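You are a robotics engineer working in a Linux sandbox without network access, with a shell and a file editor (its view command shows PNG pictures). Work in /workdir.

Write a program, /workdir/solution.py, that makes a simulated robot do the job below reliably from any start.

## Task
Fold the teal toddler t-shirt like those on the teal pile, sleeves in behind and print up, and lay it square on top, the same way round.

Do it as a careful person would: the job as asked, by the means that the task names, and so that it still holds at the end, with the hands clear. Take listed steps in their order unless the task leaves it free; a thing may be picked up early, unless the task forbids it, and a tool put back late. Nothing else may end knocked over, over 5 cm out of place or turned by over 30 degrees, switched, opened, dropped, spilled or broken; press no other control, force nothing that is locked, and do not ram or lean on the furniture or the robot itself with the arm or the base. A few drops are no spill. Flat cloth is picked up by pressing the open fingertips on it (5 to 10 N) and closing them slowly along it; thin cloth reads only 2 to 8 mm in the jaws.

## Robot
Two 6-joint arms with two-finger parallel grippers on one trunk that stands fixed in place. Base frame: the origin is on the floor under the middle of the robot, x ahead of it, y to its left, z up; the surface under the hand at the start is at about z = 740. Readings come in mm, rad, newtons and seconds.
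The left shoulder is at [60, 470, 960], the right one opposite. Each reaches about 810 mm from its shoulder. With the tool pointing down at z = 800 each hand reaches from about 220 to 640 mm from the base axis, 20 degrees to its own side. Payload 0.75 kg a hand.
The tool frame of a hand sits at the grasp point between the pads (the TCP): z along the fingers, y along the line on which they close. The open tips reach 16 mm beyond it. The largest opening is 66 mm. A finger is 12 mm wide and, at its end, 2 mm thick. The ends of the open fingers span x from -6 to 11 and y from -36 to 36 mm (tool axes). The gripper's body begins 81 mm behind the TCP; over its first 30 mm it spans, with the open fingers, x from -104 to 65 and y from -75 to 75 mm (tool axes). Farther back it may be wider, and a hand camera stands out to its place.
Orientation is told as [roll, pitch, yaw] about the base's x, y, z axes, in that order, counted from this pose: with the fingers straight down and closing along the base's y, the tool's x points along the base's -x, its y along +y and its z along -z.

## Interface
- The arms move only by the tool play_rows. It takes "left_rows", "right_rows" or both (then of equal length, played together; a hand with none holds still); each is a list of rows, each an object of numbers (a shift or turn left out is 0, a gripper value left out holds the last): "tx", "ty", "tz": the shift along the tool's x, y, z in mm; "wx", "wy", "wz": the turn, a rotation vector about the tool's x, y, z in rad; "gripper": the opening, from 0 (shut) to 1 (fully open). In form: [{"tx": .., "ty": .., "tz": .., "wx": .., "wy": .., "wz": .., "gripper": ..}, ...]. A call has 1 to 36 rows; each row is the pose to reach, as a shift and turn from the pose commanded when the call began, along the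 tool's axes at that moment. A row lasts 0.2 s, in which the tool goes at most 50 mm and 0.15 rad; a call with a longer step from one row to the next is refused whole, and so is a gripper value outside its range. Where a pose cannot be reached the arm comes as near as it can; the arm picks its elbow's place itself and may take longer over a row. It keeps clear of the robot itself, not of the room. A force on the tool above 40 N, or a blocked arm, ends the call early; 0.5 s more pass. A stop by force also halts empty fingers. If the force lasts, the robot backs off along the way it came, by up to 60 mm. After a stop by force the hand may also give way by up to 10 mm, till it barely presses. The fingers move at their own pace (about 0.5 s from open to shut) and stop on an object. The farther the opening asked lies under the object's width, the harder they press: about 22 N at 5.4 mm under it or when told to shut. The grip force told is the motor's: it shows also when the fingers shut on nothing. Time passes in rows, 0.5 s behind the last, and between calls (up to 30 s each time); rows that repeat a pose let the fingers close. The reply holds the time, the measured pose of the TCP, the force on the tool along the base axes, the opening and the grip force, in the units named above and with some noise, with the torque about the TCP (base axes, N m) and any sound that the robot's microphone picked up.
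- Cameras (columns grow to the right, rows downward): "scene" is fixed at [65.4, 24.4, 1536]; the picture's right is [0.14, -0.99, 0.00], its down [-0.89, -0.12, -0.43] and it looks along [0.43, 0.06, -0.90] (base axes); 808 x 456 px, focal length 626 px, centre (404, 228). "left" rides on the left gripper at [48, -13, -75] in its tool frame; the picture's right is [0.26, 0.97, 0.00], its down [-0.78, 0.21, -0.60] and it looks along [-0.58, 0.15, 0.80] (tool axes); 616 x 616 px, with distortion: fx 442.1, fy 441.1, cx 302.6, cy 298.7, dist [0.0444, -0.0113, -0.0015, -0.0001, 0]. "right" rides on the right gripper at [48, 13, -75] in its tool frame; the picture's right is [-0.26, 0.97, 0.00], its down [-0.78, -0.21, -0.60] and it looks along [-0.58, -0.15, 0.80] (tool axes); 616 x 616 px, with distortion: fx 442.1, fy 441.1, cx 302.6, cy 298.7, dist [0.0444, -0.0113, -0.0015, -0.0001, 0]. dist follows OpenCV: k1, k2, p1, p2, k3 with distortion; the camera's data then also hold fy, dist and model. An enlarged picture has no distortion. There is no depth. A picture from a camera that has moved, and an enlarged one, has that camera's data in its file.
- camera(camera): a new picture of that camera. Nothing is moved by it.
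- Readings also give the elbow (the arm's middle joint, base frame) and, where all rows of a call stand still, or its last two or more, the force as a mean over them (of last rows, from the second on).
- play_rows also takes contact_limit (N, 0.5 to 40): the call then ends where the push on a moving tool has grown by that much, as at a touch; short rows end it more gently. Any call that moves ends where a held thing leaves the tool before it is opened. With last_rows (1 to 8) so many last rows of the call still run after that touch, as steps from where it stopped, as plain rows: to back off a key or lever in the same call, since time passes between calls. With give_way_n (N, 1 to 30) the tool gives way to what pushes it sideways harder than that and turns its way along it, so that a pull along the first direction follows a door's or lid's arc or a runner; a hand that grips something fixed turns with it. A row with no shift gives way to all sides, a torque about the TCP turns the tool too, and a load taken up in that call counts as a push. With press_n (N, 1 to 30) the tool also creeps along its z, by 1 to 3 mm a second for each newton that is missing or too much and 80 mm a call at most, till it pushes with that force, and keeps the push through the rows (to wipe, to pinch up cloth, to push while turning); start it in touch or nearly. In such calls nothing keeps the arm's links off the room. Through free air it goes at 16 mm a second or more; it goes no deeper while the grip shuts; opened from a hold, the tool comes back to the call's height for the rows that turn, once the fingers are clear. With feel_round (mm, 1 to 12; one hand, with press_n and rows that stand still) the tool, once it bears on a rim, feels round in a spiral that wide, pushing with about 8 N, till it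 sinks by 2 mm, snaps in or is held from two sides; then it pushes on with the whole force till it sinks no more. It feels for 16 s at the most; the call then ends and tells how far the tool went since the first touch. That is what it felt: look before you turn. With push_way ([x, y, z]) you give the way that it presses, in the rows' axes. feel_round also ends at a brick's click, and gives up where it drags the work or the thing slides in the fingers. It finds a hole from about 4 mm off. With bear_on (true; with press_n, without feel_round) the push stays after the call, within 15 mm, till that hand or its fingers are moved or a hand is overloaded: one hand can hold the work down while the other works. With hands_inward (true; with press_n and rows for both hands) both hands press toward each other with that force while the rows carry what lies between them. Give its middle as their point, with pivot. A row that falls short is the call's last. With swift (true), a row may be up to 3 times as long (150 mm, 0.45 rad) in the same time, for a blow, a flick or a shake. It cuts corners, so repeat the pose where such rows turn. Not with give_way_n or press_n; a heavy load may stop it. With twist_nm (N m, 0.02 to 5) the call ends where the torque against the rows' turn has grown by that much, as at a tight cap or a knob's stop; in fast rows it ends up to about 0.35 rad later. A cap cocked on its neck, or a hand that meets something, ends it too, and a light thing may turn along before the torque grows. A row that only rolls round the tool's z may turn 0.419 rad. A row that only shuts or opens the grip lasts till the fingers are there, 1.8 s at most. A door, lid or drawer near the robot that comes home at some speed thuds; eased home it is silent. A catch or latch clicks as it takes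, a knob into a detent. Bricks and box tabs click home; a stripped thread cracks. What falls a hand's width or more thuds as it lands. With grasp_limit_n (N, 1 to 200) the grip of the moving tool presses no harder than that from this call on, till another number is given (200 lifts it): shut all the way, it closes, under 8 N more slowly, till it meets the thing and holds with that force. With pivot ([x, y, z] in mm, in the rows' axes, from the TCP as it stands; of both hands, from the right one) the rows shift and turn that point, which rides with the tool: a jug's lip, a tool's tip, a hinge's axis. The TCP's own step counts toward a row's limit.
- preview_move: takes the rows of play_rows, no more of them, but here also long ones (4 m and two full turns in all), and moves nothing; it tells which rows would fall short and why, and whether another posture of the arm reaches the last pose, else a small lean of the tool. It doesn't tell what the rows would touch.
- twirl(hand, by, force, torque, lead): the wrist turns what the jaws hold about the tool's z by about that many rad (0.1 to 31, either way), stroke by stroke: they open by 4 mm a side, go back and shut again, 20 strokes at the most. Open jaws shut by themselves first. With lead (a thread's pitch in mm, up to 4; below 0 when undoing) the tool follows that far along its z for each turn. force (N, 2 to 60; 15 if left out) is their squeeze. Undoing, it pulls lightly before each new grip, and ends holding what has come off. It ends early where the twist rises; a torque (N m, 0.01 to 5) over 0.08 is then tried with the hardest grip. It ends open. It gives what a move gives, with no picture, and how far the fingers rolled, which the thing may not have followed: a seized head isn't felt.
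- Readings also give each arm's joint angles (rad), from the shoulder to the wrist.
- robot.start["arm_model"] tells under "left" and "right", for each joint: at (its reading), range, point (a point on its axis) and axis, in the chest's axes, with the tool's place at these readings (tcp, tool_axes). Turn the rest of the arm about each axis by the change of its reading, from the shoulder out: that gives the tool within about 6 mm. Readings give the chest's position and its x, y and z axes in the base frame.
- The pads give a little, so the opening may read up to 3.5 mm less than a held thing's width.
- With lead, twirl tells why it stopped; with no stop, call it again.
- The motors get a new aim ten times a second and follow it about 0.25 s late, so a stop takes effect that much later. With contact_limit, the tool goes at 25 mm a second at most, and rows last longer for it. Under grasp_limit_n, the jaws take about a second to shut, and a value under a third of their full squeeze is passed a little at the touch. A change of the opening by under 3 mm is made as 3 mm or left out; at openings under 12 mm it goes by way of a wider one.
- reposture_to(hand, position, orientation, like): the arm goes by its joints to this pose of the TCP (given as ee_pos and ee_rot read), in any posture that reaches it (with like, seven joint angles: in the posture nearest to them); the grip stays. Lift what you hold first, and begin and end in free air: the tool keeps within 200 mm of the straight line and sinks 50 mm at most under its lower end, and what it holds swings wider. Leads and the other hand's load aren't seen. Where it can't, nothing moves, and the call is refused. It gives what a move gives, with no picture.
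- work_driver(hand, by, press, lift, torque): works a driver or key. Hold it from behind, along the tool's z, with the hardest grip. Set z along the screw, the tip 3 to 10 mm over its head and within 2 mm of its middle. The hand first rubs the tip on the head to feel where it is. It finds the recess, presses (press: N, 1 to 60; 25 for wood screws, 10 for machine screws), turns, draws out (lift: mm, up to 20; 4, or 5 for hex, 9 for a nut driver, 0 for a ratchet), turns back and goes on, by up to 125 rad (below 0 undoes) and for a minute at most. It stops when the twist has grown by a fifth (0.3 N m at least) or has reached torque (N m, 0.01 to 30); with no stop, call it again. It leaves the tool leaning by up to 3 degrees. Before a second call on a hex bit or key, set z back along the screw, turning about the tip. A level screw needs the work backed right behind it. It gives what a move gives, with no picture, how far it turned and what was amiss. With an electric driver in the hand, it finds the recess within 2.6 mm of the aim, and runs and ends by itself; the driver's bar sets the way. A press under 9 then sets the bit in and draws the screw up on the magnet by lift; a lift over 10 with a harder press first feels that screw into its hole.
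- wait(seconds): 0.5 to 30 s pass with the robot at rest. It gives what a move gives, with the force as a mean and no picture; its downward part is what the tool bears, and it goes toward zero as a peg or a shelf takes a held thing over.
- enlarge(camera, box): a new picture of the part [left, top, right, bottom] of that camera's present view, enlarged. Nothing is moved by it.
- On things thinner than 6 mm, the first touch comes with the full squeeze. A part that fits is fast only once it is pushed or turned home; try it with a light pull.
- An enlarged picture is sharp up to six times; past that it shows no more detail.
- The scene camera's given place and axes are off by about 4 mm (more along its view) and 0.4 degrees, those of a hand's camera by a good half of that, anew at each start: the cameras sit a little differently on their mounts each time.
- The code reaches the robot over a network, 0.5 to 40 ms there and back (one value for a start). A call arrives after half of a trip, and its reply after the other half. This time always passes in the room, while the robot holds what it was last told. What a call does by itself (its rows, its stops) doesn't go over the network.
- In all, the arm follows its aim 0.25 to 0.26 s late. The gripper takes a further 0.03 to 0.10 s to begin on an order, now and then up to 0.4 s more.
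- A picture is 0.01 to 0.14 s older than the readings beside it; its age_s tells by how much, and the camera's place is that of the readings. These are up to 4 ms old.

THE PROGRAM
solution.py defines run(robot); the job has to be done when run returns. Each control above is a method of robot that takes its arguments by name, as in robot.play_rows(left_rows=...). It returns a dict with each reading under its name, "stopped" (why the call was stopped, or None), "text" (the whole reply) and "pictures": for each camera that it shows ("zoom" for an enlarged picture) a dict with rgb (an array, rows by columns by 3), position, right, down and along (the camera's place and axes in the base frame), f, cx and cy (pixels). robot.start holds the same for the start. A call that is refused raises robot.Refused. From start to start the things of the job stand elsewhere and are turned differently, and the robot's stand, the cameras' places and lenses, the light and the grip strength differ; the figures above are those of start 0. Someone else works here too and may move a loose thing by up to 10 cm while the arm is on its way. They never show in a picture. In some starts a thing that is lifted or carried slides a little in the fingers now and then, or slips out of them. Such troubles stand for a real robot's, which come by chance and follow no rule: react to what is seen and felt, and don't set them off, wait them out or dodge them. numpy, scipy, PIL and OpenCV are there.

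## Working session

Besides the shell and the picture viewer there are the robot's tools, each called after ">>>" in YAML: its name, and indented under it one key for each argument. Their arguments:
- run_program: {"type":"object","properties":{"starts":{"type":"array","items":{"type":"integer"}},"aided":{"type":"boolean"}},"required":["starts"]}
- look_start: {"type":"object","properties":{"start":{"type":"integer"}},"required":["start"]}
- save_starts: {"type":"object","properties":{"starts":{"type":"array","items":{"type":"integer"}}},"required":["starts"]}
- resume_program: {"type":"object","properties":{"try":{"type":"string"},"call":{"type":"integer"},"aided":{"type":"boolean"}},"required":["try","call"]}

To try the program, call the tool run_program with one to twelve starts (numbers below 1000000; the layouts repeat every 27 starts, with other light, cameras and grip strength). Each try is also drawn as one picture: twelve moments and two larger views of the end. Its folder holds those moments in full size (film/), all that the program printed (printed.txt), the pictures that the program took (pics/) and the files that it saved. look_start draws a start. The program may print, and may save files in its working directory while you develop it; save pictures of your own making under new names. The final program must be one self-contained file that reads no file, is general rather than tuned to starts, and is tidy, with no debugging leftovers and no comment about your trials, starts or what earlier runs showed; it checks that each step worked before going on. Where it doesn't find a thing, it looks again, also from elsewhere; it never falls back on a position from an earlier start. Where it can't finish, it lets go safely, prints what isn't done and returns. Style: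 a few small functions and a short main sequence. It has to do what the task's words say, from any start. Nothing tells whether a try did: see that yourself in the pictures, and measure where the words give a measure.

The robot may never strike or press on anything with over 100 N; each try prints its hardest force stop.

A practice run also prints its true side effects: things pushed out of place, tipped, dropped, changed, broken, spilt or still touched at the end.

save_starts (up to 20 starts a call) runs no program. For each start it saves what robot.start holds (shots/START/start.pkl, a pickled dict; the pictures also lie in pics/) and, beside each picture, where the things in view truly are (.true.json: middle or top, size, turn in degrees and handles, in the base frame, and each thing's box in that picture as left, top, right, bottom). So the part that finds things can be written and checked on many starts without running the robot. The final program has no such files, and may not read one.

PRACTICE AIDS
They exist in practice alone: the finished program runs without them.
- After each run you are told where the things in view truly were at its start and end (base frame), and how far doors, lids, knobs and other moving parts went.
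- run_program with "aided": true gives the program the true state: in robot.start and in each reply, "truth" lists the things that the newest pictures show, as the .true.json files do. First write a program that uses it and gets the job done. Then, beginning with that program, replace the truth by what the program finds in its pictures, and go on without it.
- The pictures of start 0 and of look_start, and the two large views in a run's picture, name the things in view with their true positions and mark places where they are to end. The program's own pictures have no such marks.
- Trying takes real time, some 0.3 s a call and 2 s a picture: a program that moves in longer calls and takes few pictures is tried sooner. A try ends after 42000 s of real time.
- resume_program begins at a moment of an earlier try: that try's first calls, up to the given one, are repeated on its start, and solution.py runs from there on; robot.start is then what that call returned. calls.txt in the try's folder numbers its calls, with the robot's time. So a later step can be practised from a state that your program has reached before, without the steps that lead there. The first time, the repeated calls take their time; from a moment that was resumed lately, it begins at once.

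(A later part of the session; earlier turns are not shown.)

>>> run_program:
  starts: [1114,1127,1137,1141,1143,1144,1148,1150,1151,1154,1159,1160]

```text
start 1114: the program ran to its end; ended at 327 s after 210 calls; force stops 0; side effects: none; picture: runs/047_start1114/film.png
truly, at the start (base frame, mm): teal toddler t-shirt middle [454.0, 134.0, 742.0], its own corners (two of the hem, then the upper outer ends) [[307.0, -72.0, 742.0], [213.0, 214.0, 743.0], [479.0, 385.0, 743.0], [622.0, -53.0, 743.0]], the middle of its top edge [626.0, 190.0, 742.0], 100% lying open; folded teal t-shirt middle [421.0, -275.0, 770.0], turned -58.0 degrees; folded teal t-shirt middle [421.0, -270.0, 750.0], turned -61.0 degrees
truly, at the end (base frame, mm): teal toddler t-shirt middle [419.0, -275.0, 792.0], its own corners (two of the hem, then the upper outer ends) [[475.0, -203.0, 790.0], [507.0, -261.0, 790.0], [421.0, -275.0, 792.0], [372.0, -245.0, 790.0]], the middle of its top edge [507.0, -233.0, 786.0], 30% lying open; folded teal t-shirt middle [427.0, -270.0, 770.0], turned -62.0 degrees; folded teal t-shirt middle [432.0, -269.0, 750.0], turned -61.0 degrees

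start 1127: the program ran to its end; ended at 337 s after 235 calls; force stops 0; side effects: none; picture: runs/047_start1127/film.png
truly, at the start (base frame, mm): teal toddler t-shirt middle [461.0, -88.0, 742.0], its own corners (two of the hem, then the upper outer ends) [[233.0, -201.0, 742.0], [285.0, 96.0, 742.0], [600.0, 122.0, 743.0], [521.0, -332.0, 743.0]], the middle of its top edge [638.0, -119.0, 742.0], 100% lying open; folded teal t-shirt middle [522.0, -499.0, 770.0], turned -56.0 degrees; folded teal t-shirt middle [522.0, -495.0, 750.0], turned -59.0 degrees
truly, at the end (base frame, mm): teal toddler t-shirt middle [536.0, -524.0, 793.0], its own corners (two of the hem, then the upper outer ends) [[613.0, -472.0, 790.0], [620.0, -512.0, 790.0], [533.0, -518.0, 785.0], [526.0, -509.0, 786.0]], the middle of its top edge [622.0, -488.0, 788.0], 28% lying open; folded teal t-shirt middle [541.0, -513.0, 770.0], turned -70.0 degrees; folded teal t-shirt middle [534.0, -511.0, 750.0], turned -68.0 degrees

start 1137: the program ran to its end; ended at 320 s after 218 calls; force stops 0; side effects: none; picture: runs/047_start1137/film.png
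truly, at the start (base frame, mm): teal toddler t-shirt middle [435.0, -54.0, 742.0], its own corners (two of the hem, then the upper outer ends) [[220.0, -191.0, 742.0], [241.0, 110.0, 742.0], [551.0, 168.0, 743.0], [520.0, -291.0, 743.0]], the middle of its top edge [614.0, -67.0, 742.0], 100% lying open; folded teal t-shirt middle [339.0, -520.0, 770.0], turned -61.0 degrees; folded teal t-shirt middle [339.0, -513.0, 750.0], turned -63.0 degrees
truly, at the end (base frame, mm): teal toddler t-shirt middle [334.0, -555.0, 792.0], its own corners (two of the hem, then the upper outer ends) [[411.0, -497.0, 790.0], [429.0, -558.0, 790.0], [328.0, -588.0, 788.0], [271.0, -503.0, 789.0]], the middle of its top edge [421.0, -524.0, 788.0], 30% lying open; folded teal t-shirt middle [333.0, -547.0, 770.0], turned -69.0 degrees; folded teal t-shirt middle [338.0, -542.0, 750.0], turned -68.0 degrees

start 1141: the program ran to its end; ended at 326 s after 214 calls; force stops 0; side effects: none; picture: runs/047_start1141/film.png
truly, at the start (base frame, mm): teal toddler t-shirt middle [454.0, 135.0, 742.0], its own corners (two of the hem, then the upper outer ends) [[307.0, -72.0, 742.0], [213.0, 214.0, 743.0], [479.0, 385.0, 743.0], [622.0, -53.0, 743.0]], the middle of its top edge [626.0, 191.0, 742.0], 100% lying open; folded teal t-shirt middle [421.0, -275.0, 770.0], turned -58.0 degrees; folded teal t-shirt middle [422.0, -269.0, 750.0], turned -61.0 degrees
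truly, at the end (base frame, mm): teal toddler t-shirt middle [418.0, -269.0, 793.0], its own corners (two of the hem, then the upper outer ends) [[473.0, -193.0, 790.0], [491.0, -235.0, 790.0], [429.0, -301.0, 797.0], [397.0, -247.0, 789.0]], the middle of its top edge [506.0, -226.0, 786.0], 29% lying open; folded teal t-shirt middle [432.0, -265.0, 770.0], turned -61.0 degrees; folded teal t-shirt middle [436.0, -263.0, 750.0], turned -60.0 degrees

start 1143: the program ran to its end; ended at 313 s after 206 calls; force stops 0; side effects: none; picture: runs/047_start1143/film.png
truly, at the start (base frame, mm): teal toddler t-shirt middle [438.0, 72.0, 742.0], its own corners (two of the hem, then the upper outer ends) [[192.0, 8.0, 742.0], [303.0, 288.0, 742.0], [617.0, 249.0, 743.0], [448.0, -179.0, 743.0]], the middle of its top edge [606.0, 6.0, 742.0], 100% lying open
truly, at the end (base frame, mm): teal toddler t-shirt middle [444.0, -386.0, 792.0], its own corners (two of the hem, then the upper outer ends) [[520.0, -324.0, 790.0], [535.0, -366.0, 789.0], [445.0, -375.0, 786.0], [421.0, -355.0, 790.0]], the middle of its top edge [534.0, -375.0, 792.0], 29% lying open; folded teal t-shirt middle [455.0, -389.0, 770.0], turned -76.0 degrees; folded teal t-shirt middle [455.0, -382.0, 750.0], turned -75.0 degrees

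start 1144: the program ran to its end; ended at 311 s after 216 calls; force stops 0; side effects: none; picture: runs/047_start1144/film.png
truly, at the start (base frame, mm): teal toddler t-shirt middle [444.0, 47.0, 742.0], its own corners (two of the hem, then the upper outer ends) [[303.0, -165.0, 742.0], [201.0, 118.0, 742.0], [461.0, 298.0, 743.0], [618.0, -135.0, 743.0]], the middle of its top edge [614.0, 108.0, 742.0], 100% lying open; folded teal t-shirt middle [440.0, -383.0, 770.0], turned -74.0 degrees
truly, at the end (base frame, mm): teal toddler t-shirt middle [437.0, -365.0, 793.0], its own corners (two of the hem, then the upper outer ends) [[517.0, -312.0, 791.0], [528.0, -356.0, 790.0], [437.0, -401.0, 791.0], [392.0, -324.0, 789.0]], the middle of its top edge [525.0, -331.0, 790.0], 28% lying open; folded teal t-shirt middle [439.0, -353.0, 770.0], turned -72.0 degrees; folded teal t-shirt middle [443.0, -349.0, 750.0], turned -75.0 degrees

start 1148: the program ran to its end; ended at 291 s after 185 calls; force stops 0; side effects: none; picture: runs/047_start1148/film.png
truly, at the start (base frame, mm): teal toddler t-shirt middle [438.0, 70.0, 742.0], its own corners (two of the hem, then the upper outer ends) [[281.0, -130.0, 742.0], [199.0, 159.0, 742.0], [472.0, 319.0, 743.0], [598.0, -124.0, 743.0]], the middle of its top edge [611.0, 119.0, 742.0], 100% lying open; folded teal t-shirt middle [394.0, -319.0, 770.0], turned -113.0 degrees; folded teal t-shirt middle [396.0, -317.0, 750.0], turned -116.0 degrees
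truly, at the end (base frame, mm): teal toddler t-shirt middle [366.0, -314.0, 792.0], its own corners (two of the hem, then the upper outer ends) [[443.0, -312.0, 790.0], [428.0, -370.0, 791.0], [373.0, -310.0, 802.0], [382.0, -290.0, 798.0]], the middle of its top edge [464.0, -357.0, 782.0], 30% lying open; folded teal t-shirt middle [382.0, -323.0, 770.0], turned -113.0 degrees; folded teal t-shirt middle [384.0, -326.0, 750.0], turned -114.0 degrees

start 1150: the program ran to its end; ended at 311 s after 205 calls; force stops 0; side effects: none; picture: runs/047_start1150/film.png
truly, at the start (base frame, mm): teal toddler t-shirt middle [422.0, 110.0, 742.0], its own corners (two of the hem, then the upper outer ends) [[264.0, -88.0, 742.0], [185.0, 202.0, 743.0], [460.0, 359.0, 743.0], [580.0, -85.0, 743.0]], the middle of its top edge [596.0, 157.0, 742.0], 100% lying open; folded teal t-shirt middle [357.0, -259.0, 770.0], turned -67.0 degrees; folded teal t-shirt middle [359.0, -248.0, 750.0], turned -69.0 degrees
truly, at the end (base frame, mm): teal toddler t-shirt middle [348.0, -279.0, 792.0], its own corners (two of the hem, then the upper outer ends) [[417.0, -224.0, 790.0], [432.0, -287.0, 790.0], [367.0, -319.0, 790.0], [308.0, -236.0, 791.0]], the middle of its top edge [442.0, -243.0, 782.0], 31% lying open; folded teal t-shirt middle [367.0, -276.0, 770.0], turned -72.0 degrees; folded teal t-shirt middle [374.0, -268.0, 750.0], turned -72.0 degrees

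start 1151: the program ran to its end; ended at 290 s after 202 calls; force stops 0; side effects: none; picture: runs/047_start1151/film.png
truly, at the start (base frame, mm): teal toddler t-shirt middle [436.0, -52.0, 742.0], its own corners (two of the hem, then the upper outer ends) [[275.0, -249.0, 742.0], [200.0, 43.0, 743.0], [476.0, 196.0, 743.0], [591.0, -250.0, 743.0]], the middle of its top edge [610.0, -7.0, 742.0], 100% lying open; folded teal t-shirt middle [356.0, -478.0, 770.0], turned -64.0 degrees; folded teal t-shirt middle [358.0, -469.0, 750.0], turned -66.0 degrees
truly, at the end (base frame, mm): teal toddler t-shirt middle [374.0, -485.0, 791.0], its own corners (two of the hem, then the upper outer ends) [[446.0, -419.0, 790.0], [469.0, -478.0, 790.0], [372.0, -478.0, 795.0], [355.0, -450.0, 790.0]], the middle of its top edge [463.0, -457.0, 788.0], 29% lying open; folded teal t-shirt middle [379.0, -466.0, 770.0], turned -68.0 degrees; folded teal t-shirt middle [383.0, -464.0, 750.0], turned -67.0 degrees

start 1154: the program ran to its end; ended at 318 s after 223 calls; force stops 0; side effects: none; picture: runs/047_start1154/film.png
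truly, at the start (base frame, mm): teal toddler t-shirt middle [461.0, -88.0, 742.0], its own corners (two of the hem, then the upper outer ends) [[233.0, -201.0, 742.0], [285.0, 96.0, 742.0], [600.0, 122.0, 743.0], [521.0, -332.0, 743.0]], the middle of its top edge [638.0, -119.0, 742.0], 100% lying open; folded teal t-shirt middle [522.0, -499.0, 770.0], turned -56.0 degrees; folded teal t-shirt middle [522.0, -495.0, 750.0], turned -59.0 degrees
truly, at the end (base frame, mm): teal toddler t-shirt middle [512.0, -524.0, 792.0], its own corners (two of the hem, then the upper outer ends) [[568.0, -458.0, 790.0], [600.0, -511.0, 790.0], [514.0, -527.0, 785.0], [476.0, -494.0, 791.0]], the middle of its top edge [598.0, -476.0, 783.0], 29% lying open; folded teal t-shirt middle [525.0, -515.0, 770.0], turned -62.0 degrees; folded teal t-shirt middle [524.0, -513.0, 750.0], turned -63.0 degrees

start 1159: the program ran to its end; ended at 290 s after 193 calls; force stops 0; side effects: none; picture: runs/047_start1159/film.png
truly, at the start (base frame, mm): teal toddler t-shirt middle [409.0, 21.0, 742.0], its own corners (two of the hem, then the upper outer ends) [[213.0, -141.0, 742.0], [195.0, 159.0, 742.0], [496.0, 257.0, 743.0], [523.0, -203.0, 743.0]], the middle of its top edge [589.0, 32.0, 742.0], 100% lying open; folded teal t-shirt middle [425.0, -366.0, 770.0], turned -91.0 degrees; folded teal t-shirt middle [431.0, -361.0, 750.0], turned -94.0 degrees
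truly, at the end (base frame, mm): teal toddler t-shirt middle [413.0, -368.0, 792.0], its own corners (two of the hem, then the upper outer ends) [[504.0, -344.0, 790.0], [504.0, -383.0, 791.0], [413.0, -345.0, 799.0], [372.0, -343.0, 788.0]], the middle of its top edge [508.0, -373.0, 794.0], 28% lying open; folded teal t-shirt middle [418.0, -374.0, 770.0], turned -94.0 degrees; folded teal t-shirt middle [421.0, -374.0, 750.0], turned -94.0 degrees

start 1160: the program ran to its end; ended at 290 s after 199 calls; force stops 0; side effects: none; picture: runs/047_start1160/film.png
truly, at the start (base frame, mm): teal toddler t-shirt middle [439.0, 62.0, 742.0], its own corners (two of the hem, then the upper outer ends) [[269.0, -128.0, 742.0], [207.0, 167.0, 743.0], [490.0, 308.0, 743.0], [585.0, -142.0, 743.0]], the middle of its top edge [615.0, 99.0, 742.0], 100% lying open; folded teal t-shirt middle [469.0, -438.0, 770.0], turned -81.0 degrees; folded teal t-shirt middle [474.0, -429.0, 750.0], turned -84.0 degrees
truly, at the end (base frame, mm): teal toddler t-shirt middle [470.0, -441.0, 792.0], its own corners (two of the hem, then the upper outer ends) [[561.0, -417.0, 790.0], [572.0, -457.0, 791.0], [468.0, -429.0, 786.0], [444.0, -394.0, 793.0]], the middle of its top edge [557.0, -436.0, 786.0], 30% lying open; folded teal t-shirt middle [479.0, -431.0, 770.0], turned -83.0 degrees; folded teal t-shirt middle [487.0, -427.0, 750.0], turned -84.0 degrees
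```

```bash
cd /workdir; diff solution.py src/main.py && echo clean; cp src/main.py dev/main_047.py; for d in runs/047_*; do echo "$d: $(head -5 $d/printed.txt) $(cmp $d/solution.py solution.py) left pics $(ls $d/pics/*left.png | wc -l) right $(ls $d/pics/*right.png | wc -l)"; done; python3 dev/wid.py 047 2>/dev/null | cut -c1-140; python3 dev/meas.py 047; python3 -c "
import cv2,numpy as np; im=cv2.imread('m.png'); t=[im[r*400:(r+1)*400,c*800+400:c*800+800].copy() for r in range(6) for c in range(2)]
for k,(a,n) in enumerate(zip(t,[1114,1127,1137,1141,1143,1144,1148,1150,1151,1154,1159,1160])): cv2.putText(a,str(n),(3,16),0,.6,(255,255,255),1)
cv2.imwrite('m.png',cv2.resize(np.vstack([np.hstack(t[i:i+4]) for i in (0,4,8)]),None,fx=.8,fy=.8,interpolation=cv2.INTER_AREA))"
```

```text
clean
runs/047_start1114:   left pics 5 right 11
runs/047_start1127:   left pics 5 right 11
runs/047_start1137:   left pics 5 right 10
runs/047_start1141:   left pics 5 right 11
runs/047_start1143:   left pics 5 right 10
runs/047_start1144:   left pics 5 right 10
runs/047_start1148:   left pics 5 right 10
runs/047_start1150:   left pics 5 right 11
runs/047_start1151:   left pics 5 right 10
runs/047_start1154:   left pics 5 right 10
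runs/047_start1159:   left pics 5 right 10
runs/047_start1160:   left pics 5 right 10
047 1114 strip [172. 169. 169. 170. 171. 165.] stack L [92. 93. 91.] R [-100.  -95.  -85.] box 192.0
047 1127 strip [172. 169. 167. 167. 168. 153.] stack L [90. 89. 87.] R [-91. -90. -87.] box 181.0
047 1137 strip [163. 161. 162. 164. 166. 159.] stack L [99. 95. 85.] R [-94. -92. -86.] box 193.0
047 1141 strip [160. 158. 161. 163. 163. 155.] stack L [93. 93. 91.] R [-85. -87. -82.] box 179.0
047 1143 strip [162. 165. 167. 169. 167. 160.] stack L [98. 98. 96.] R [-90. -87. -83.] box 189.0
047 1144 strip [167. 155. 153. 159. 157. 152.] stack L [91. 89. 87.] R [-99. -93. -84.] box 190.0
047 1148 strip [169. 167. 165. 163. 165. 163.] stack L [93. 91. 90.] R [-86. -86. -85.] box 179.0
047 1150 strip [175. 174. 172. 166. 169. 156.] stack L [ 98. 103. 106.] R [-96. -92. -89.] box 202.0
047 1151 strip [164. 164. 164. 167. 169. 161.] stack L [84. 86. 85.] R [-97. -97. -94.] box 183.0
047 1154 strip [176. 175. 171. 176. 176. 161.] stack L [ 99. 100.  95.] R [-86. -89. -86.] box 189.0
047 1159 strip [159. 158. 159. 162. 164. 154.] stack L [94. 95. 90.] R [-83. -84. -80.] box 180.0
047 1160 strip [173. 172. 166. 163. 164. 160.] stack L [89. 89. 86.] R [-102. -100.  -91.] box 191.0
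strip [168. 166. 165. 166. 167. 158.] [6. 6. 5. 4. 5. 4.]
stack [[ 93.  93.  91.]
 [-92. -91. -86.]] [[5. 5. 6.]
 [6. 5. 4.]]
```

View /workdir/m.png

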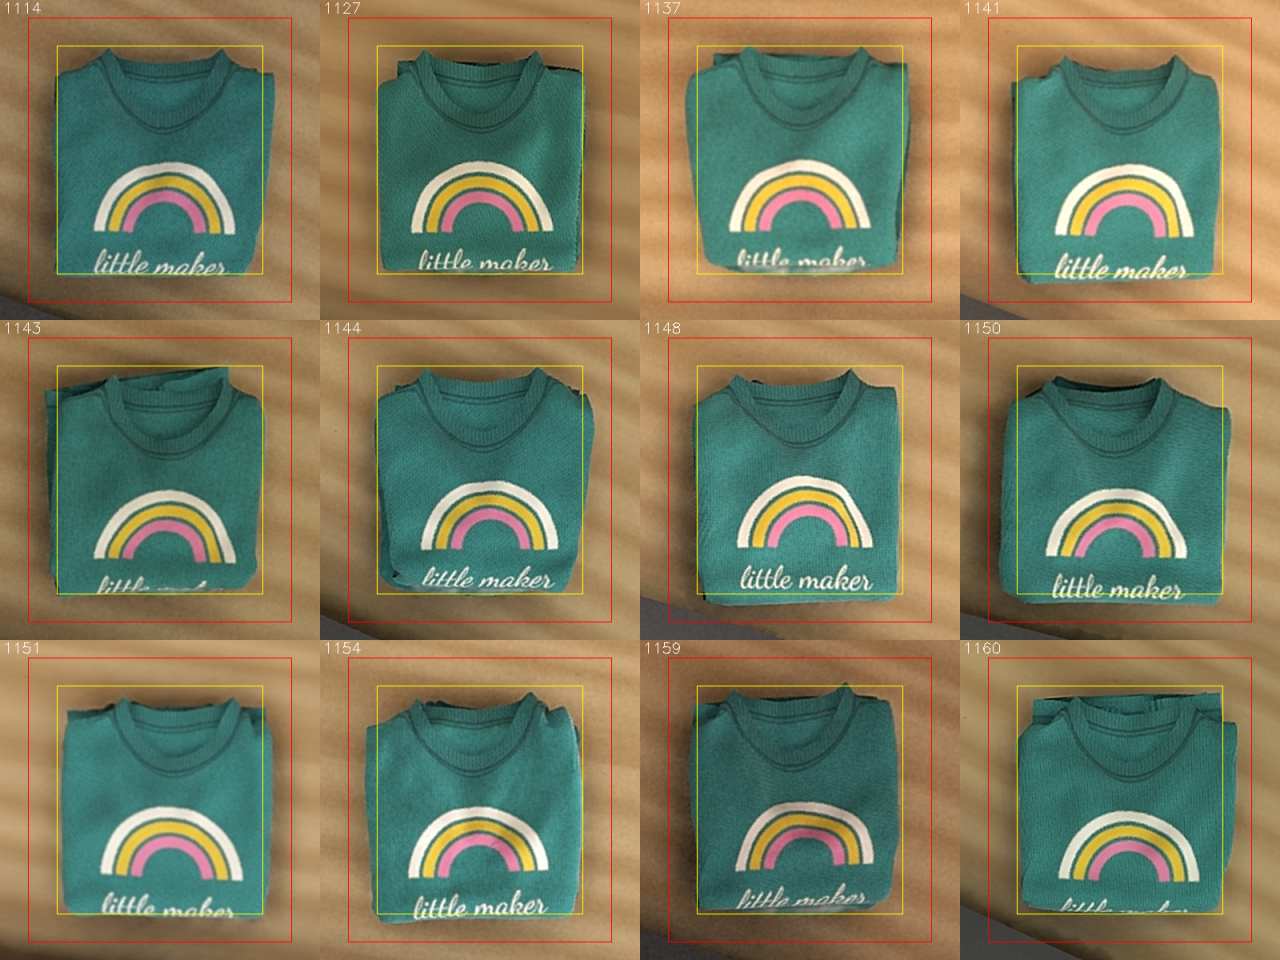

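```bash
cd /workdir; cmp solution.py src/main.py && echo same; wc -l solution.py; ls runs | tail -15; ls runs/047_start1137; ls runs/047_start1137/pics | tail; ls runs/047_start1137/film
```

```text
same
937 solution.py
046_start1130
046_start1131
046_start1132
047_start1114
047_start1127
047_start1137
047_start1141
047_start1143
047_start1144
047_start1148
047_start1150
047_start1151
047_start1154
047_start1159
047_start1160
calls.txt
film
film.png
pics
printed.txt
solution.py
187_scene.json
187_scene.png
192_scene.json
192_scene.png
193_scene.json
193_scene.png
212_right.json
212_right.png
237_right.json
237_right.png
00_0s.png
01_27s.png
02_53s.png
03_81s.png
04_115s.png
05_148s.png
06_174s.png
07_208s.png
08_229s.png
09_240s.png
10_272s.png
11_320s.png
```

```bash
cd /workdir; sed -n 1,480p solution.py
```

```text
"""Fold the teal t-shirt and lay it square on the teal pile.

The shirt lies on its front. Each side is folded in by its hem corner and its
sleeve, the shoulders are laid on the hem, and the bundle is turned round on the
table. It takes two hands to carry and only one reaches the pile, so the pile is
slid over, the shirt is drawn onto it, and the pile is slid back.

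Lengths are in mm and angles in degrees. On a garment, u points from the hem to
the collar and v to the left of that.
"""
from collections import namedtuple
from contextlib import suppress

import cv2
import numpy as np
from scipy.optimize import least_squares
from scipy.spatial.transform import Rotation

TABLE = 740.0
UP = np.array([0.0, 0.0, 1.0])
SIDE = {"left": 1, "right": -1}


class Trouble(Exception):
    """A step did not go as it should."""


# ---------------------------------------------------------------- geometry

def heading(yaw):
    return np.array([np.cos(np.radians(yaw)), np.sin(np.radians(yaw)), 0.0])


def bearing(direction):
    return np.degrees(np.arctan2(direction[1], direction[0]))


def wrap(angle):
    return (angle + 180) % 360 - 180


def blend(a, b, share):
    return a + share * (b - a)


class Frame:
    """A place and a direction on the table."""

    def __init__(self, place, yaw):
        self.place, self.yaw = np.array(place[:2], float), float(yaw)

    def axis(self, angle=0):
        return heading(self.yaw + angle)

    def at(self, u, v, height=0):
        return np.append(self.place, TABLE + height) + u * self.axis() + v * self.axis(90)

    def moved(self, u, v, turn=0):
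        return Frame(self.at(u, v), wrap(self.yaw + turn))

    def local(self, points):
        return (np.asarray(points)[..., :2] - self.place) @ np.array([self.axis(), self.axis(90)])[:, :2].T

    def toward(self, other, share):
        return Frame(blend(self.place, other.place, share), self.yaw + share * wrap(other.yaw - self.yaw))

    def close_to(self, other, distance, angle):
        return np.linalg.norm(self.place - other.place) < distance and abs(wrap(self.yaw - other.yaw)) < angle


# ---------------------------------------------------------------- shapes

Shape = namedtuple("Shape", "name outline heights stretch printed", defaults=(False,))
Found = namedtuple("Found", "shape frame scale agreement rim")
Rim = namedtuple("Rim", "points normals")

PILE_HEIGHT = 41
HEM, NECK = -287, 98
OPEN_SIDE = [(HEM, 150), (-54, 150), (-70, 188), (10, 238), (21, 229), (68, 142)]
CORNER_IN = [(HEM + 6, 74), (-140, 95), (-72, 116), (-84, 153), (-22, 216), (-10, 214), (54, 139)]
SIDE_IN = [(HEM + 6, 74), (-190, 87), (88, 86)]
COLLAR = [(101, 62), (112, 50), (102, 32), (NECK, 12)]


def garment(left, right):
    return np.array(left + COLLAR + [(u, -v) for u, v in reversed(right + COLLAR)], float)


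def rectangle(u, v, corner):
    quarter = np.array([(u - corner, v), (u, v - corner)], float)
    return np.vstack([quarter, quarter[::-1] * (1, -1), -quarter, quarter[::-1] * (-1, 1)])


def middle_of(shape, frame):
    return frame.at(*(shape.outline.max(0) + shape.outline.min(0)) / 2)


def size_of(shape):
    return np.ptp(shape.outline, axis=0).max()


FLAT = Shape("open shirt", garment(OPEN_SIDE, OPEN_SIDE), (2, 3), (0.01, 0.01))
NARROWING = [Shape("half-folded shirt", garment(*sides), (2, 4), (0.01, 0.01))
             for sides in [(CORNER_IN, OPEN_SIDE), (SIDE_IN, OPEN_SIDE), (SIDE_IN, CORNER_IN)]]
STRIP = Shape("shirt with both sleeves in", garment(SIDE_IN, SIDE_IN), (3, 6), (0.03, 0.08))
BUNDLE = Shape("folded shirt", garment(*[[(-92, 87), SIDE_IN[-1]]] * 2), (4, 12), (0.08, 0.08), printed=True)
PILE = Shape("pile", rectangle(93, 86, 10), (8, 34), (0.03, 0.03), printed=True)
FULL_PILE = Shape("pile with the shirt on it", rectangle(99, 92, 8), (8, 48), (0.05, 0.05), printed=True)


# ---------------------------------------------------------------- seeing

def project(picture, points):
    offset = points - picture["position"]
    depth = np.maximum(offset @ picture["along"], 1e-3)
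    x, y = offset @ picture["right"] / depth, offset @ picture["down"] / depth
    k1, k2, p1, p2, k3 = picture.get("dist", np.zeros(5))
    r = np.minimum(x * x + y * y, 2.5)
    radial = 1 + k1 * r + k2 * r ** 2 + k3 * r ** 3
    x, y = x * radial + 2 * p1 * x * y + p2 * (r + 2 * x * x), y * radial + p1 * (r + 2 * y * y) + 2 * p2 * x * y
    return picture["cx"] + picture["f"] * x, picture["cy"] + picture.get("fy", picture["f"]) * y


class Plan:
    """A picture laid flat around a place: where it shows cloth, bare table and anything light."""

    def __init__(self, picture, place, radius, heights, step):
        self.camera, self.heights, self.step = np.array(picture["position"]), heights, step
        span = np.arange(-radius, radius + step, step)
        self.grid = np.stack(np.meshgrid(place[0] + span, place[1] + span, TABLE + np.mean(heights),
                                         indexing="ij"), -1)[:, :, 0]
        column, row = (np.clip(c - 0.5, -9, 9999).astype(np.float32) for c in project(picture, self.grid))
        smooth = cv2.GaussianBlur(picture["rgb"].astype(np.float32), (0, 0), 1.0)
        red, green, blue = cv2.remap(smooth, column, row, cv2.INTER_LINEAR).transpose(2, 0, 1)
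        tinted = (green - red) / (green + red + 8) > 0.10
        teal = self.sift(tinted, cv2.MORPH_OPEN, 3)
        shade = np.median(green[teal > 0]) if teal.any() else 255
        with_lettering = self.sift(teal | tinted & (green > 0.65 * shade), cv2.MORPH_CLOSE, 6)
        blobs = cv2.findContours(with_lettering, cv2.RETR_EXTERNAL, cv2.CHAIN_APPROX_NONE)[0]
        self.cloth = self.sift(cv2.drawContours(np.zeros_like(teal), blobs, -1, 1, -1), cv2.MORPH_OPEN, 3) > 0
        self.light = (teal == 0) & (red > shade)
        wood = ((red - blue) / (red + blue + 8) > 0.13) & (red > 0.4 * np.percentile(smooth[..., 0], 90))
        self.bare = self.sift(wood & (self.sift(self.cloth, cv2.MORPH_CLOSE, 30) == 0), cv2.MORPH_OPEN, 3) > 0

    def sift(self, mask, operation, size):
        width = int(size / self.step / 2 + 0.5) * 2 + 1
        return cv2.morphologyEx(mask.astype(np.uint8), operation, np.ones((width, width), np.uint8))

    def rim(self):
        """Where cloth borders on bare table. The camera sees the foot of near edges and the top of far ones."""
        cloth = self.cloth.astype(np.uint8)
        cells = np.argwhere(cloth > cv2.erode(cloth, cv2.getStructuringElement(cv2.MORPH_CROSS, (3, 3))))
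        slope = np.stack(np.gradient(cv2.GaussianBlur(cloth.astype(np.float32), (0, 0), 3 / self.step)), -1)
        normals = -slope[tuple(cells.T)]
        normals /= np.linalg.norm(normals, axis=1, keepdims=True) + 1e-9
        beyond = np.rint(cells + normals * np.array([5, 10])[:, None, None] / self.step).astype(int)
        real = self.bare[tuple(np.clip(beyond, 0, len(cloth) - 1).T)].any(1)
        points, normals = self.grid[tuple(cells[real].T)], normals[real]
        near = ((points - self.camera)[:, :2] * normals).sum(1) < 0
        return Rim(self.raised(points, np.where(near, *self.heights)) + normals * self.step / 2, normals)

    def raised(self, points, height):
        """Where things that show at these points of the plan are, if they lie at this height."""
        rays = points - self.camera
        return (self.camera + rays * ((TABLE + height - self.camera[2]) / rays[:, 2])[:, None])[:, :2]

    def motif(self, frame):
        """The (u, v) of the print on a folded shirt that lies in this frame."""
        points = frame.local(self.raised(self.grid[self.light], self.heights[1] + 8))
        return points[(abs(points) < 65).all(1)]

    def right_way_round(self, shape, frame):
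        """Of the four ways in which a square shape fits, the one that has the print away from the collar."""
        middle = Frame(middle_of(shape, frame), frame.yaw)
        motif = self.motif(middle)
        turn = 90 * round(bearing((8, 0) - motif.mean(0)) / 90) if len(motif) else 0
        return middle.moved(0, 0, turn).moved(*middle.local(frame.place))

    def search(self, outline, yaws, place, reach):
        """The frame in which the outline best parts cloth from table."""
        votes = (self.cloth.astype(np.float32) - self.bare)[::2, ::2]
        grid, step = self.grid[::2, ::2, :2], 2 * self.step
        allowed = np.linalg.norm(grid - place, axis=-1) < reach
        middle = (outline.max(0) + outline.min(0)) / 2
        half = int(np.linalg.norm(outline - middle, axis=1).max() / step) + 8
        best = None
        for yaw in yaws:
            corners = Frame((0, 0), -yaw).local(outline - middle)[:, ::-1] / step + half
            inside = cv2.fillPoly(np.zeros((2 * half + 1,) * 2, np.float32), [np.rint(corners).astype(np.int32)], 1)
            stencil = cv2.dilate(inside, np.ones((11, 11))) * -1 + inside * 2
            score = np.where(allowed, cv2.filter2D(votes, -1, stencil, borderType=cv2.BORDER_CONSTANT), -np.inf)
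            cell = np.unravel_index(score.argmax(), score.shape)
            if best is None or score[cell] > best[0]:
                best = score[cell], Frame(Frame(grid[cell], yaw).at(*-middle), yaw)
        return best[1]

    def match(self, frame, outline):
        """The shares of a band along the outline that are seen, and that show cloth within and table without."""
        cells = self.grid[::3, ::3].reshape(-1, 3)
        cloth, bare = self.cloth[::3, ::3].ravel(), self.bare[::3, ::3].ravel()
        outside = np.min([off_outline(frame.local(self.raised(cells, height)), outline) for height in self.heights], 0)
        band = (abs(outside) > 12) & (abs(outside) < 28)
        seen = band & (cloth | bare)
        return seen.sum() / band.sum(), (seen & (cloth == (outside < 0))).sum() / (seen.sum() + 1)


def off_outline(points, outline):
    """How far each point lies outside the outline."""
    sides = np.roll(outline, -1, 0) - outline
    offsets = points[:, None] - outline
    offsets -= np.clip((offsets * sides).sum(-1) / (sides * sides).sum(-1), 0, 1)[..., None] * sides
    nearest = np.linalg.norm(offsets, axis=-1).argmin(1)
    offsets, sides = offsets[np.arange(len(points)), nearest], sides[nearest]
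    return np.linalg.norm(offsets, axis=1) * np.sign(sides[:, 0] * offsets[:, 1] - sides[:, 1] * offsets[:, 0])


def fit(points, shape, rough):
    """The frame and the stretch with which the shape's outline runs through the points."""
    def cost(guess):
        misfit = off_outline(Frame(guess, guess[2]).local(points), shape.outline * guess[3:])
        return np.r_[np.arcsinh(misfit / 2), 4 * (guess[3:] - 1) / shape.stretch, (guess[:2] - rough.place) / 20]

    best = least_squares(cost, [*rough.place, rough.yaw, 1, 1], x_scale=[1, 1, 0.3, 0.005, 0.005]).x
    return Frame(best, best[2]), best[3:]


def find(picture, shape, expected, reach=130, turn=32):
    """The shape near where it is expected, or None."""
    middle = middle_of(shape, expected)[:2]
    plan = Plan(picture, middle, reach + 0.75 * size_of(shape), shape.heights, 2)
    rough = plan.search(shape.outline, expected.yaw + np.arange(-turn, turn + 1, 4), middle, reach)
    if shape.printed:
        rough = plan.right_way_round(shape, rough)
    rim = plan.rim()
    points = rim.points[abs(off_outline(rough.local(rim.points), shape.outline)) < 25]
    if len(points) < 90:
        return None
    frame, scale = fit(points, shape, rough)
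    seen, agreement = plan.match(frame, shape.outline * scale)
    if seen < 0.28 or agreement < (0.8 if shape.printed else 0.87) or shape.printed and len(plan.motif(frame)) < 150:
        return None
    if np.linalg.norm(middle_of(shape, frame)[:2] - middle) > reach + 20:
        return None
    return Found(shape, frame, scale, agreement, rim)


def edge_offset(rim, point, outward, half_span):
    """How far beyond the point the cloth's edge with this outward direction runs, or None if it isn't seen."""
    along, across = Frame(point, bearing(outward)).local(rim.points).T
    fits = (rim.normals @ outward[:2] > 0.75) & (abs(across) < half_span) & (abs(along) < 38)
    return np.median(along[fits]) if fits.sum() >= 6 else None


# ---------------------------------------------------------------- moving

Way = namedtuple("Way", "tip axes opening step", defaults=(None, None, None, 45))

SHOULDER = {hand: np.array([60.0, 470.0 * side, 960.0]) for hand, side in SIDE.items()}
STRAIGHT_DOWN = np.diag([-1.0, 1.0, -1.0])
TCP_TO_TIP, WRIST_TO_TIP = 16, 216
FULL_OPENING = 66
MOST_ROWS, MOST_TURN = 36, 0.14


def lean(axes, toward, angle):
    """Lean the hand's body toward a level direction."""
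    hinge = np.cross(UP, toward)
    return Rotation.from_rotvec(hinge / np.linalg.norm(hinge) * np.radians(angle)).as_matrix() @ axes


def downward(yaw, forward=0):
    """Fingers down and camera facing along yaw, with the body leaning that way."""
    return lean(Rotation.from_euler("z", yaw, degrees=True).as_matrix() @ STRAIGHT_DOWN, heading(yaw), forward)


def reach_of(hand, point):
    return np.linalg.norm((point - SHOULDER[hand])[:2])


def within_reach(hand, tip, axes):
    """The same axes, leaning toward the shoulder as far as the arm needs to get there."""
    for angle in np.arange(0, 50, 0.5):
        leaning = lean(axes, SHOULDER[hand] - tip, angle)
        wrist = tip - WRIST_TO_TIP * leaning[:, 2] - SHOULDER[hand]
        if np.hypot(np.hypot(*wrist[:2]) - 302, wrist[2] - 46) < 294 or np.hypot(*wrist[:2]) < 302:
            break
    return leaning


def between(a, b, share):
    turn = Rotation.from_matrix(a.axes.T @ b.axes).as_rotvec()
    return Way(blend(a.tip, b.tip, share), a.axes @ Rotation.from_rotvec(share * turn).as_matrix(),
               blend(a.opening, b.opening, share))


def row_count(a, b):
    turn = Rotation.from_matrix(a.axes.T @ b.axes).magnitude()
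    return int(np.ceil(max(np.linalg.norm(b.tip - a.tip) / b.step, turn / MOST_TURN, 1)))


def row(start, way):
    shift = (way.tip - start.tip - TCP_TO_TIP * (way.axes - start.axes)[:, 2]) @ start.axes
    turn = Rotation.from_matrix(start.axes.T @ way.axes).as_rotvec()
    numbers = [*shift, *turn, np.clip(way.opening / FULL_OPENING, 0, 1)]
    return dict(zip(["tx", "ty", "tz", "wx", "wy", "wz", "gripper"], map(float, numbers)))


class Arms:
    """Both arms, each steered by the middle of its fingertips."""

    def __init__(self, robot):
        self.robot, self.reading = robot, robot.start
        self.aim = {hand: self.felt(hand) for hand in SIDE}

    def felt(self, hand):
        axes = Rotation.from_euler("xyz", self.reading[hand + "_ee_rot"]).as_matrix() @ STRAIGHT_DOWN
        return Way(self.reading[hand + "_ee_pos"] + TCP_TO_TIP * axes[:, 2], axes, self.reading[hand + "_finger_gap"])

    def lag(self, hand):
        return self.aim[hand].tip - self.felt(hand).tip

    def height(self, hand):
        return self.felt(hand).tip[2] - TABLE

    def pressing(self, hand):
        return self.reading[hand + "_contact_force"][2]

    def picture(self, camera):
        picture = self.robot.camera(camera=camera)["pictures"][camera]
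        return {name: np.asarray(value) for name, value in picture.items()}

    def move(self, paths):
        """Take the hands through their waypoints in step. What a waypoint leaves out stays as it was."""
        here, plan = {hand: self.aim[hand] for hand in paths}, []
        for ways in zip(*paths.values()):
            there = {}
            for hand, way in zip(paths, ways):
                way = Way(*(old if new is None else new for old, new in zip(here[hand], way)))
                there[hand] = way._replace(axes=within_reach(hand, way.tip, way.axes))
            count = max(row_count(here[hand], there[hand]) for hand in paths)
            plan += [{hand: between(here[hand], there[hand], (k + 1) / count) for hand in paths} for k in range(count)]
            here = there
        for first in range(0, len(plan), MOST_ROWS):
            self.play(plan[first:first + MOST_ROWS])

    def play(self, plan):
        rows = {hand + "_rows": [row(self.aim[hand], ways[hand]) for ways in plan] for hand in plan[0]}
        try:
            self.reading = self.robot.play_rows(**rows)
        except self.robot.Refused as refusal:
            raise Trouble(refusal) from None
        self.aim.update(plan[-1])
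        if self.reading["stopped"] or "out of reach" in self.reading["text"]:
            self.aim.update({hand: self.felt(hand)._replace(opening=way.opening) for hand, way in plan[-1].items()})
            raise Trouble(self.reading["stopped"] or "a place is out of reach")

    def park(self, hands=SIDE):
        self.move({hand: [Way(np.array([340, 400 * SIDE[hand], 950]), downward(70 * SIDE[hand], 10), 40)]
                   for hand in hands})

    def let_go(self):
        """Set down whatever hangs from the hands, open them and take them out of the way."""
        def path(aim):
            x, y, z = aim.tip
            low = np.clip(z, TABLE + 12, TABLE + PILE_HEIGHT + 20 if aim.opening < 1 else np.inf)
            return [Way(np.array([x, y, low]), step=20), Way(opening=30), Way(),
                    Way(np.array([x, y, max(low, TABLE + 150)]))]

        for _ in range(3):
            with suppress(Trouble):
                self.move({hand: path(aim) for hand, aim in self.aim.items()})
                return self.park()


# ---------------------------------------------------------------- looking

def look_down(arms, shape, expected, height):
    """A picture of the shape's place from the hand on its side."""
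    spot = Frame(middle_of(shape, expected), (expected.yaw + 90) % 180 - 90)
    hand = "left" if spot.place[1] > 0 else "right"
    tip = spot.at(-30, 0, height)
    tip -= max(reach_of(hand, tip) - 600, 0) * heading(bearing(tip - SHOULDER[hand]))
    arms.move({hand: [Way(tip, downward(spot.yaw, 25), FULL_OPENING), Way()]})
    return arms.picture(hand)


def views(arms, shape, expected):
    """Pictures from above, then with the hands out of the way, then from a hand."""
    yield arms.picture("scene")
    arms.park()
    yield arms.picture("scene")
    picture = look_down(arms, shape, expected, 150 if shape.printed else 300)
    arms.park()
    yield picture


def see(arms, shape, expected, reach=130, turn=32, otherwise=None):
    """Find the shape, or the other one if that fits clearly better."""
    for picture in views(arms, shape, expected):
        found = find(picture, shape, expected, reach, turn)
        other = otherwise and find(picture, otherwise, expected, reach, turn)
        if other and (not found or other.agreement > found.agreement + 0.015):
            return other
        if found:
            return found
    raise Trouble(f"the {shape.name} is not to be seen")


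def in_front(frame):
    return frame.place[1] > -130


def spot_pile(arms, shape, expected=None):
    """The pile's frame, seen from above if it lies in front of the robot, or else closely by a hand."""
    def closely(frame):
        return find(look_down(arms, shape, frame, 150), shape, frame)

    found = expected and (in_front(expected) and find(arms.picture("scene"), shape, expected) or closely(expected))
    for place in (430, -400), (430, -540), (430, -260), (330, -400), (520, -400), (330, -60):
        if not found:
            found = find(look_down(arms, shape, Frame(place, 0), 290), shape, Frame(place, 0), 200, 48)
            found = found and (closely(found.frame) or found)
    if not found:
        raise Trouble(f"the {shape.name} is not to be seen")
    return found.frame


def check_unmoved(arms, found):
    shape, frame = found.shape, found.frame
    plan = Plan(arms.picture("scene"), middle_of(shape, frame), 0.75 * size_of(shape), shape.heights, 2)
    seen, agreement = plan.match(frame, shape.outline * found.scale)
    if seen > 0.35 and agreement < found.agreement - 0.15:
        raise Trouble(f"the {shape.name} has been moved")


def print_top(picture, pile):
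    """The (u, v) of the print's top on the full pile, or None if it is hidden."""
    points = Plan(picture, pile.place, 130, FULL_PILE.heights, 2).motif(pile)
    if len(points) < 400:
        return None
    top = np.percentile(points[:, 0], 98)
    return np.array([top, points[points[:, 0] > top - 8, 1].mean()])


# ---------------------------------------------------------------- handling cloth

Mark = namedtuple("Mark", "offset outward half_span")
Hold = namedtuple("Hold", "edge outward marks axes bite")
Grasp = namedtuple("Grasp", "middle offsets errors splay")
Stop = namedtuple("Stop", "middle height swing", defaults=(1,))

OVERHANG = 8
CREEP, TAUT, SPREAD = 18, 4, 6
LIGHT_PRESS = 10, 17
CLEAR_OF_ROBOT = 203


def check_held(arms, hands, least):
    if min(arms.felt(hand).opening for hand in hands) < least:
        raise Trouble("the cloth is not in the fingers")


def give_of(hand, point):
    """How far under the table to aim for a light press: the arm is softer the farther it reaches."""
    return np.clip((reach_of(hand, point) - 250) / 20, 6, 13)


def square_marks(outward, flank):
    """Where to look for an edge, and for the next one round the corner that lies so far to its flank."""
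    aside = flank / np.linalg.norm(flank)
    return Mark(flank - 24 * outward, aside, 18), Mark(-12 * aside, outward, 25)


def edge_shift(rim, hold):
    """The shift that takes both marks of a hold onto the cloth's edges, or None."""
    flank, front = hold.marks
    shift = flank.outward * (edge_offset(rim, hold.edge + flank.offset, *flank[1:]) or 0)
    offset = edge_offset(rim, hold.edge + shift + front.offset, *front[1:])
    along = np.cross(flank.outward, UP)
    return None if offset is None else shift + along * offset / (along @ front.outward)
```

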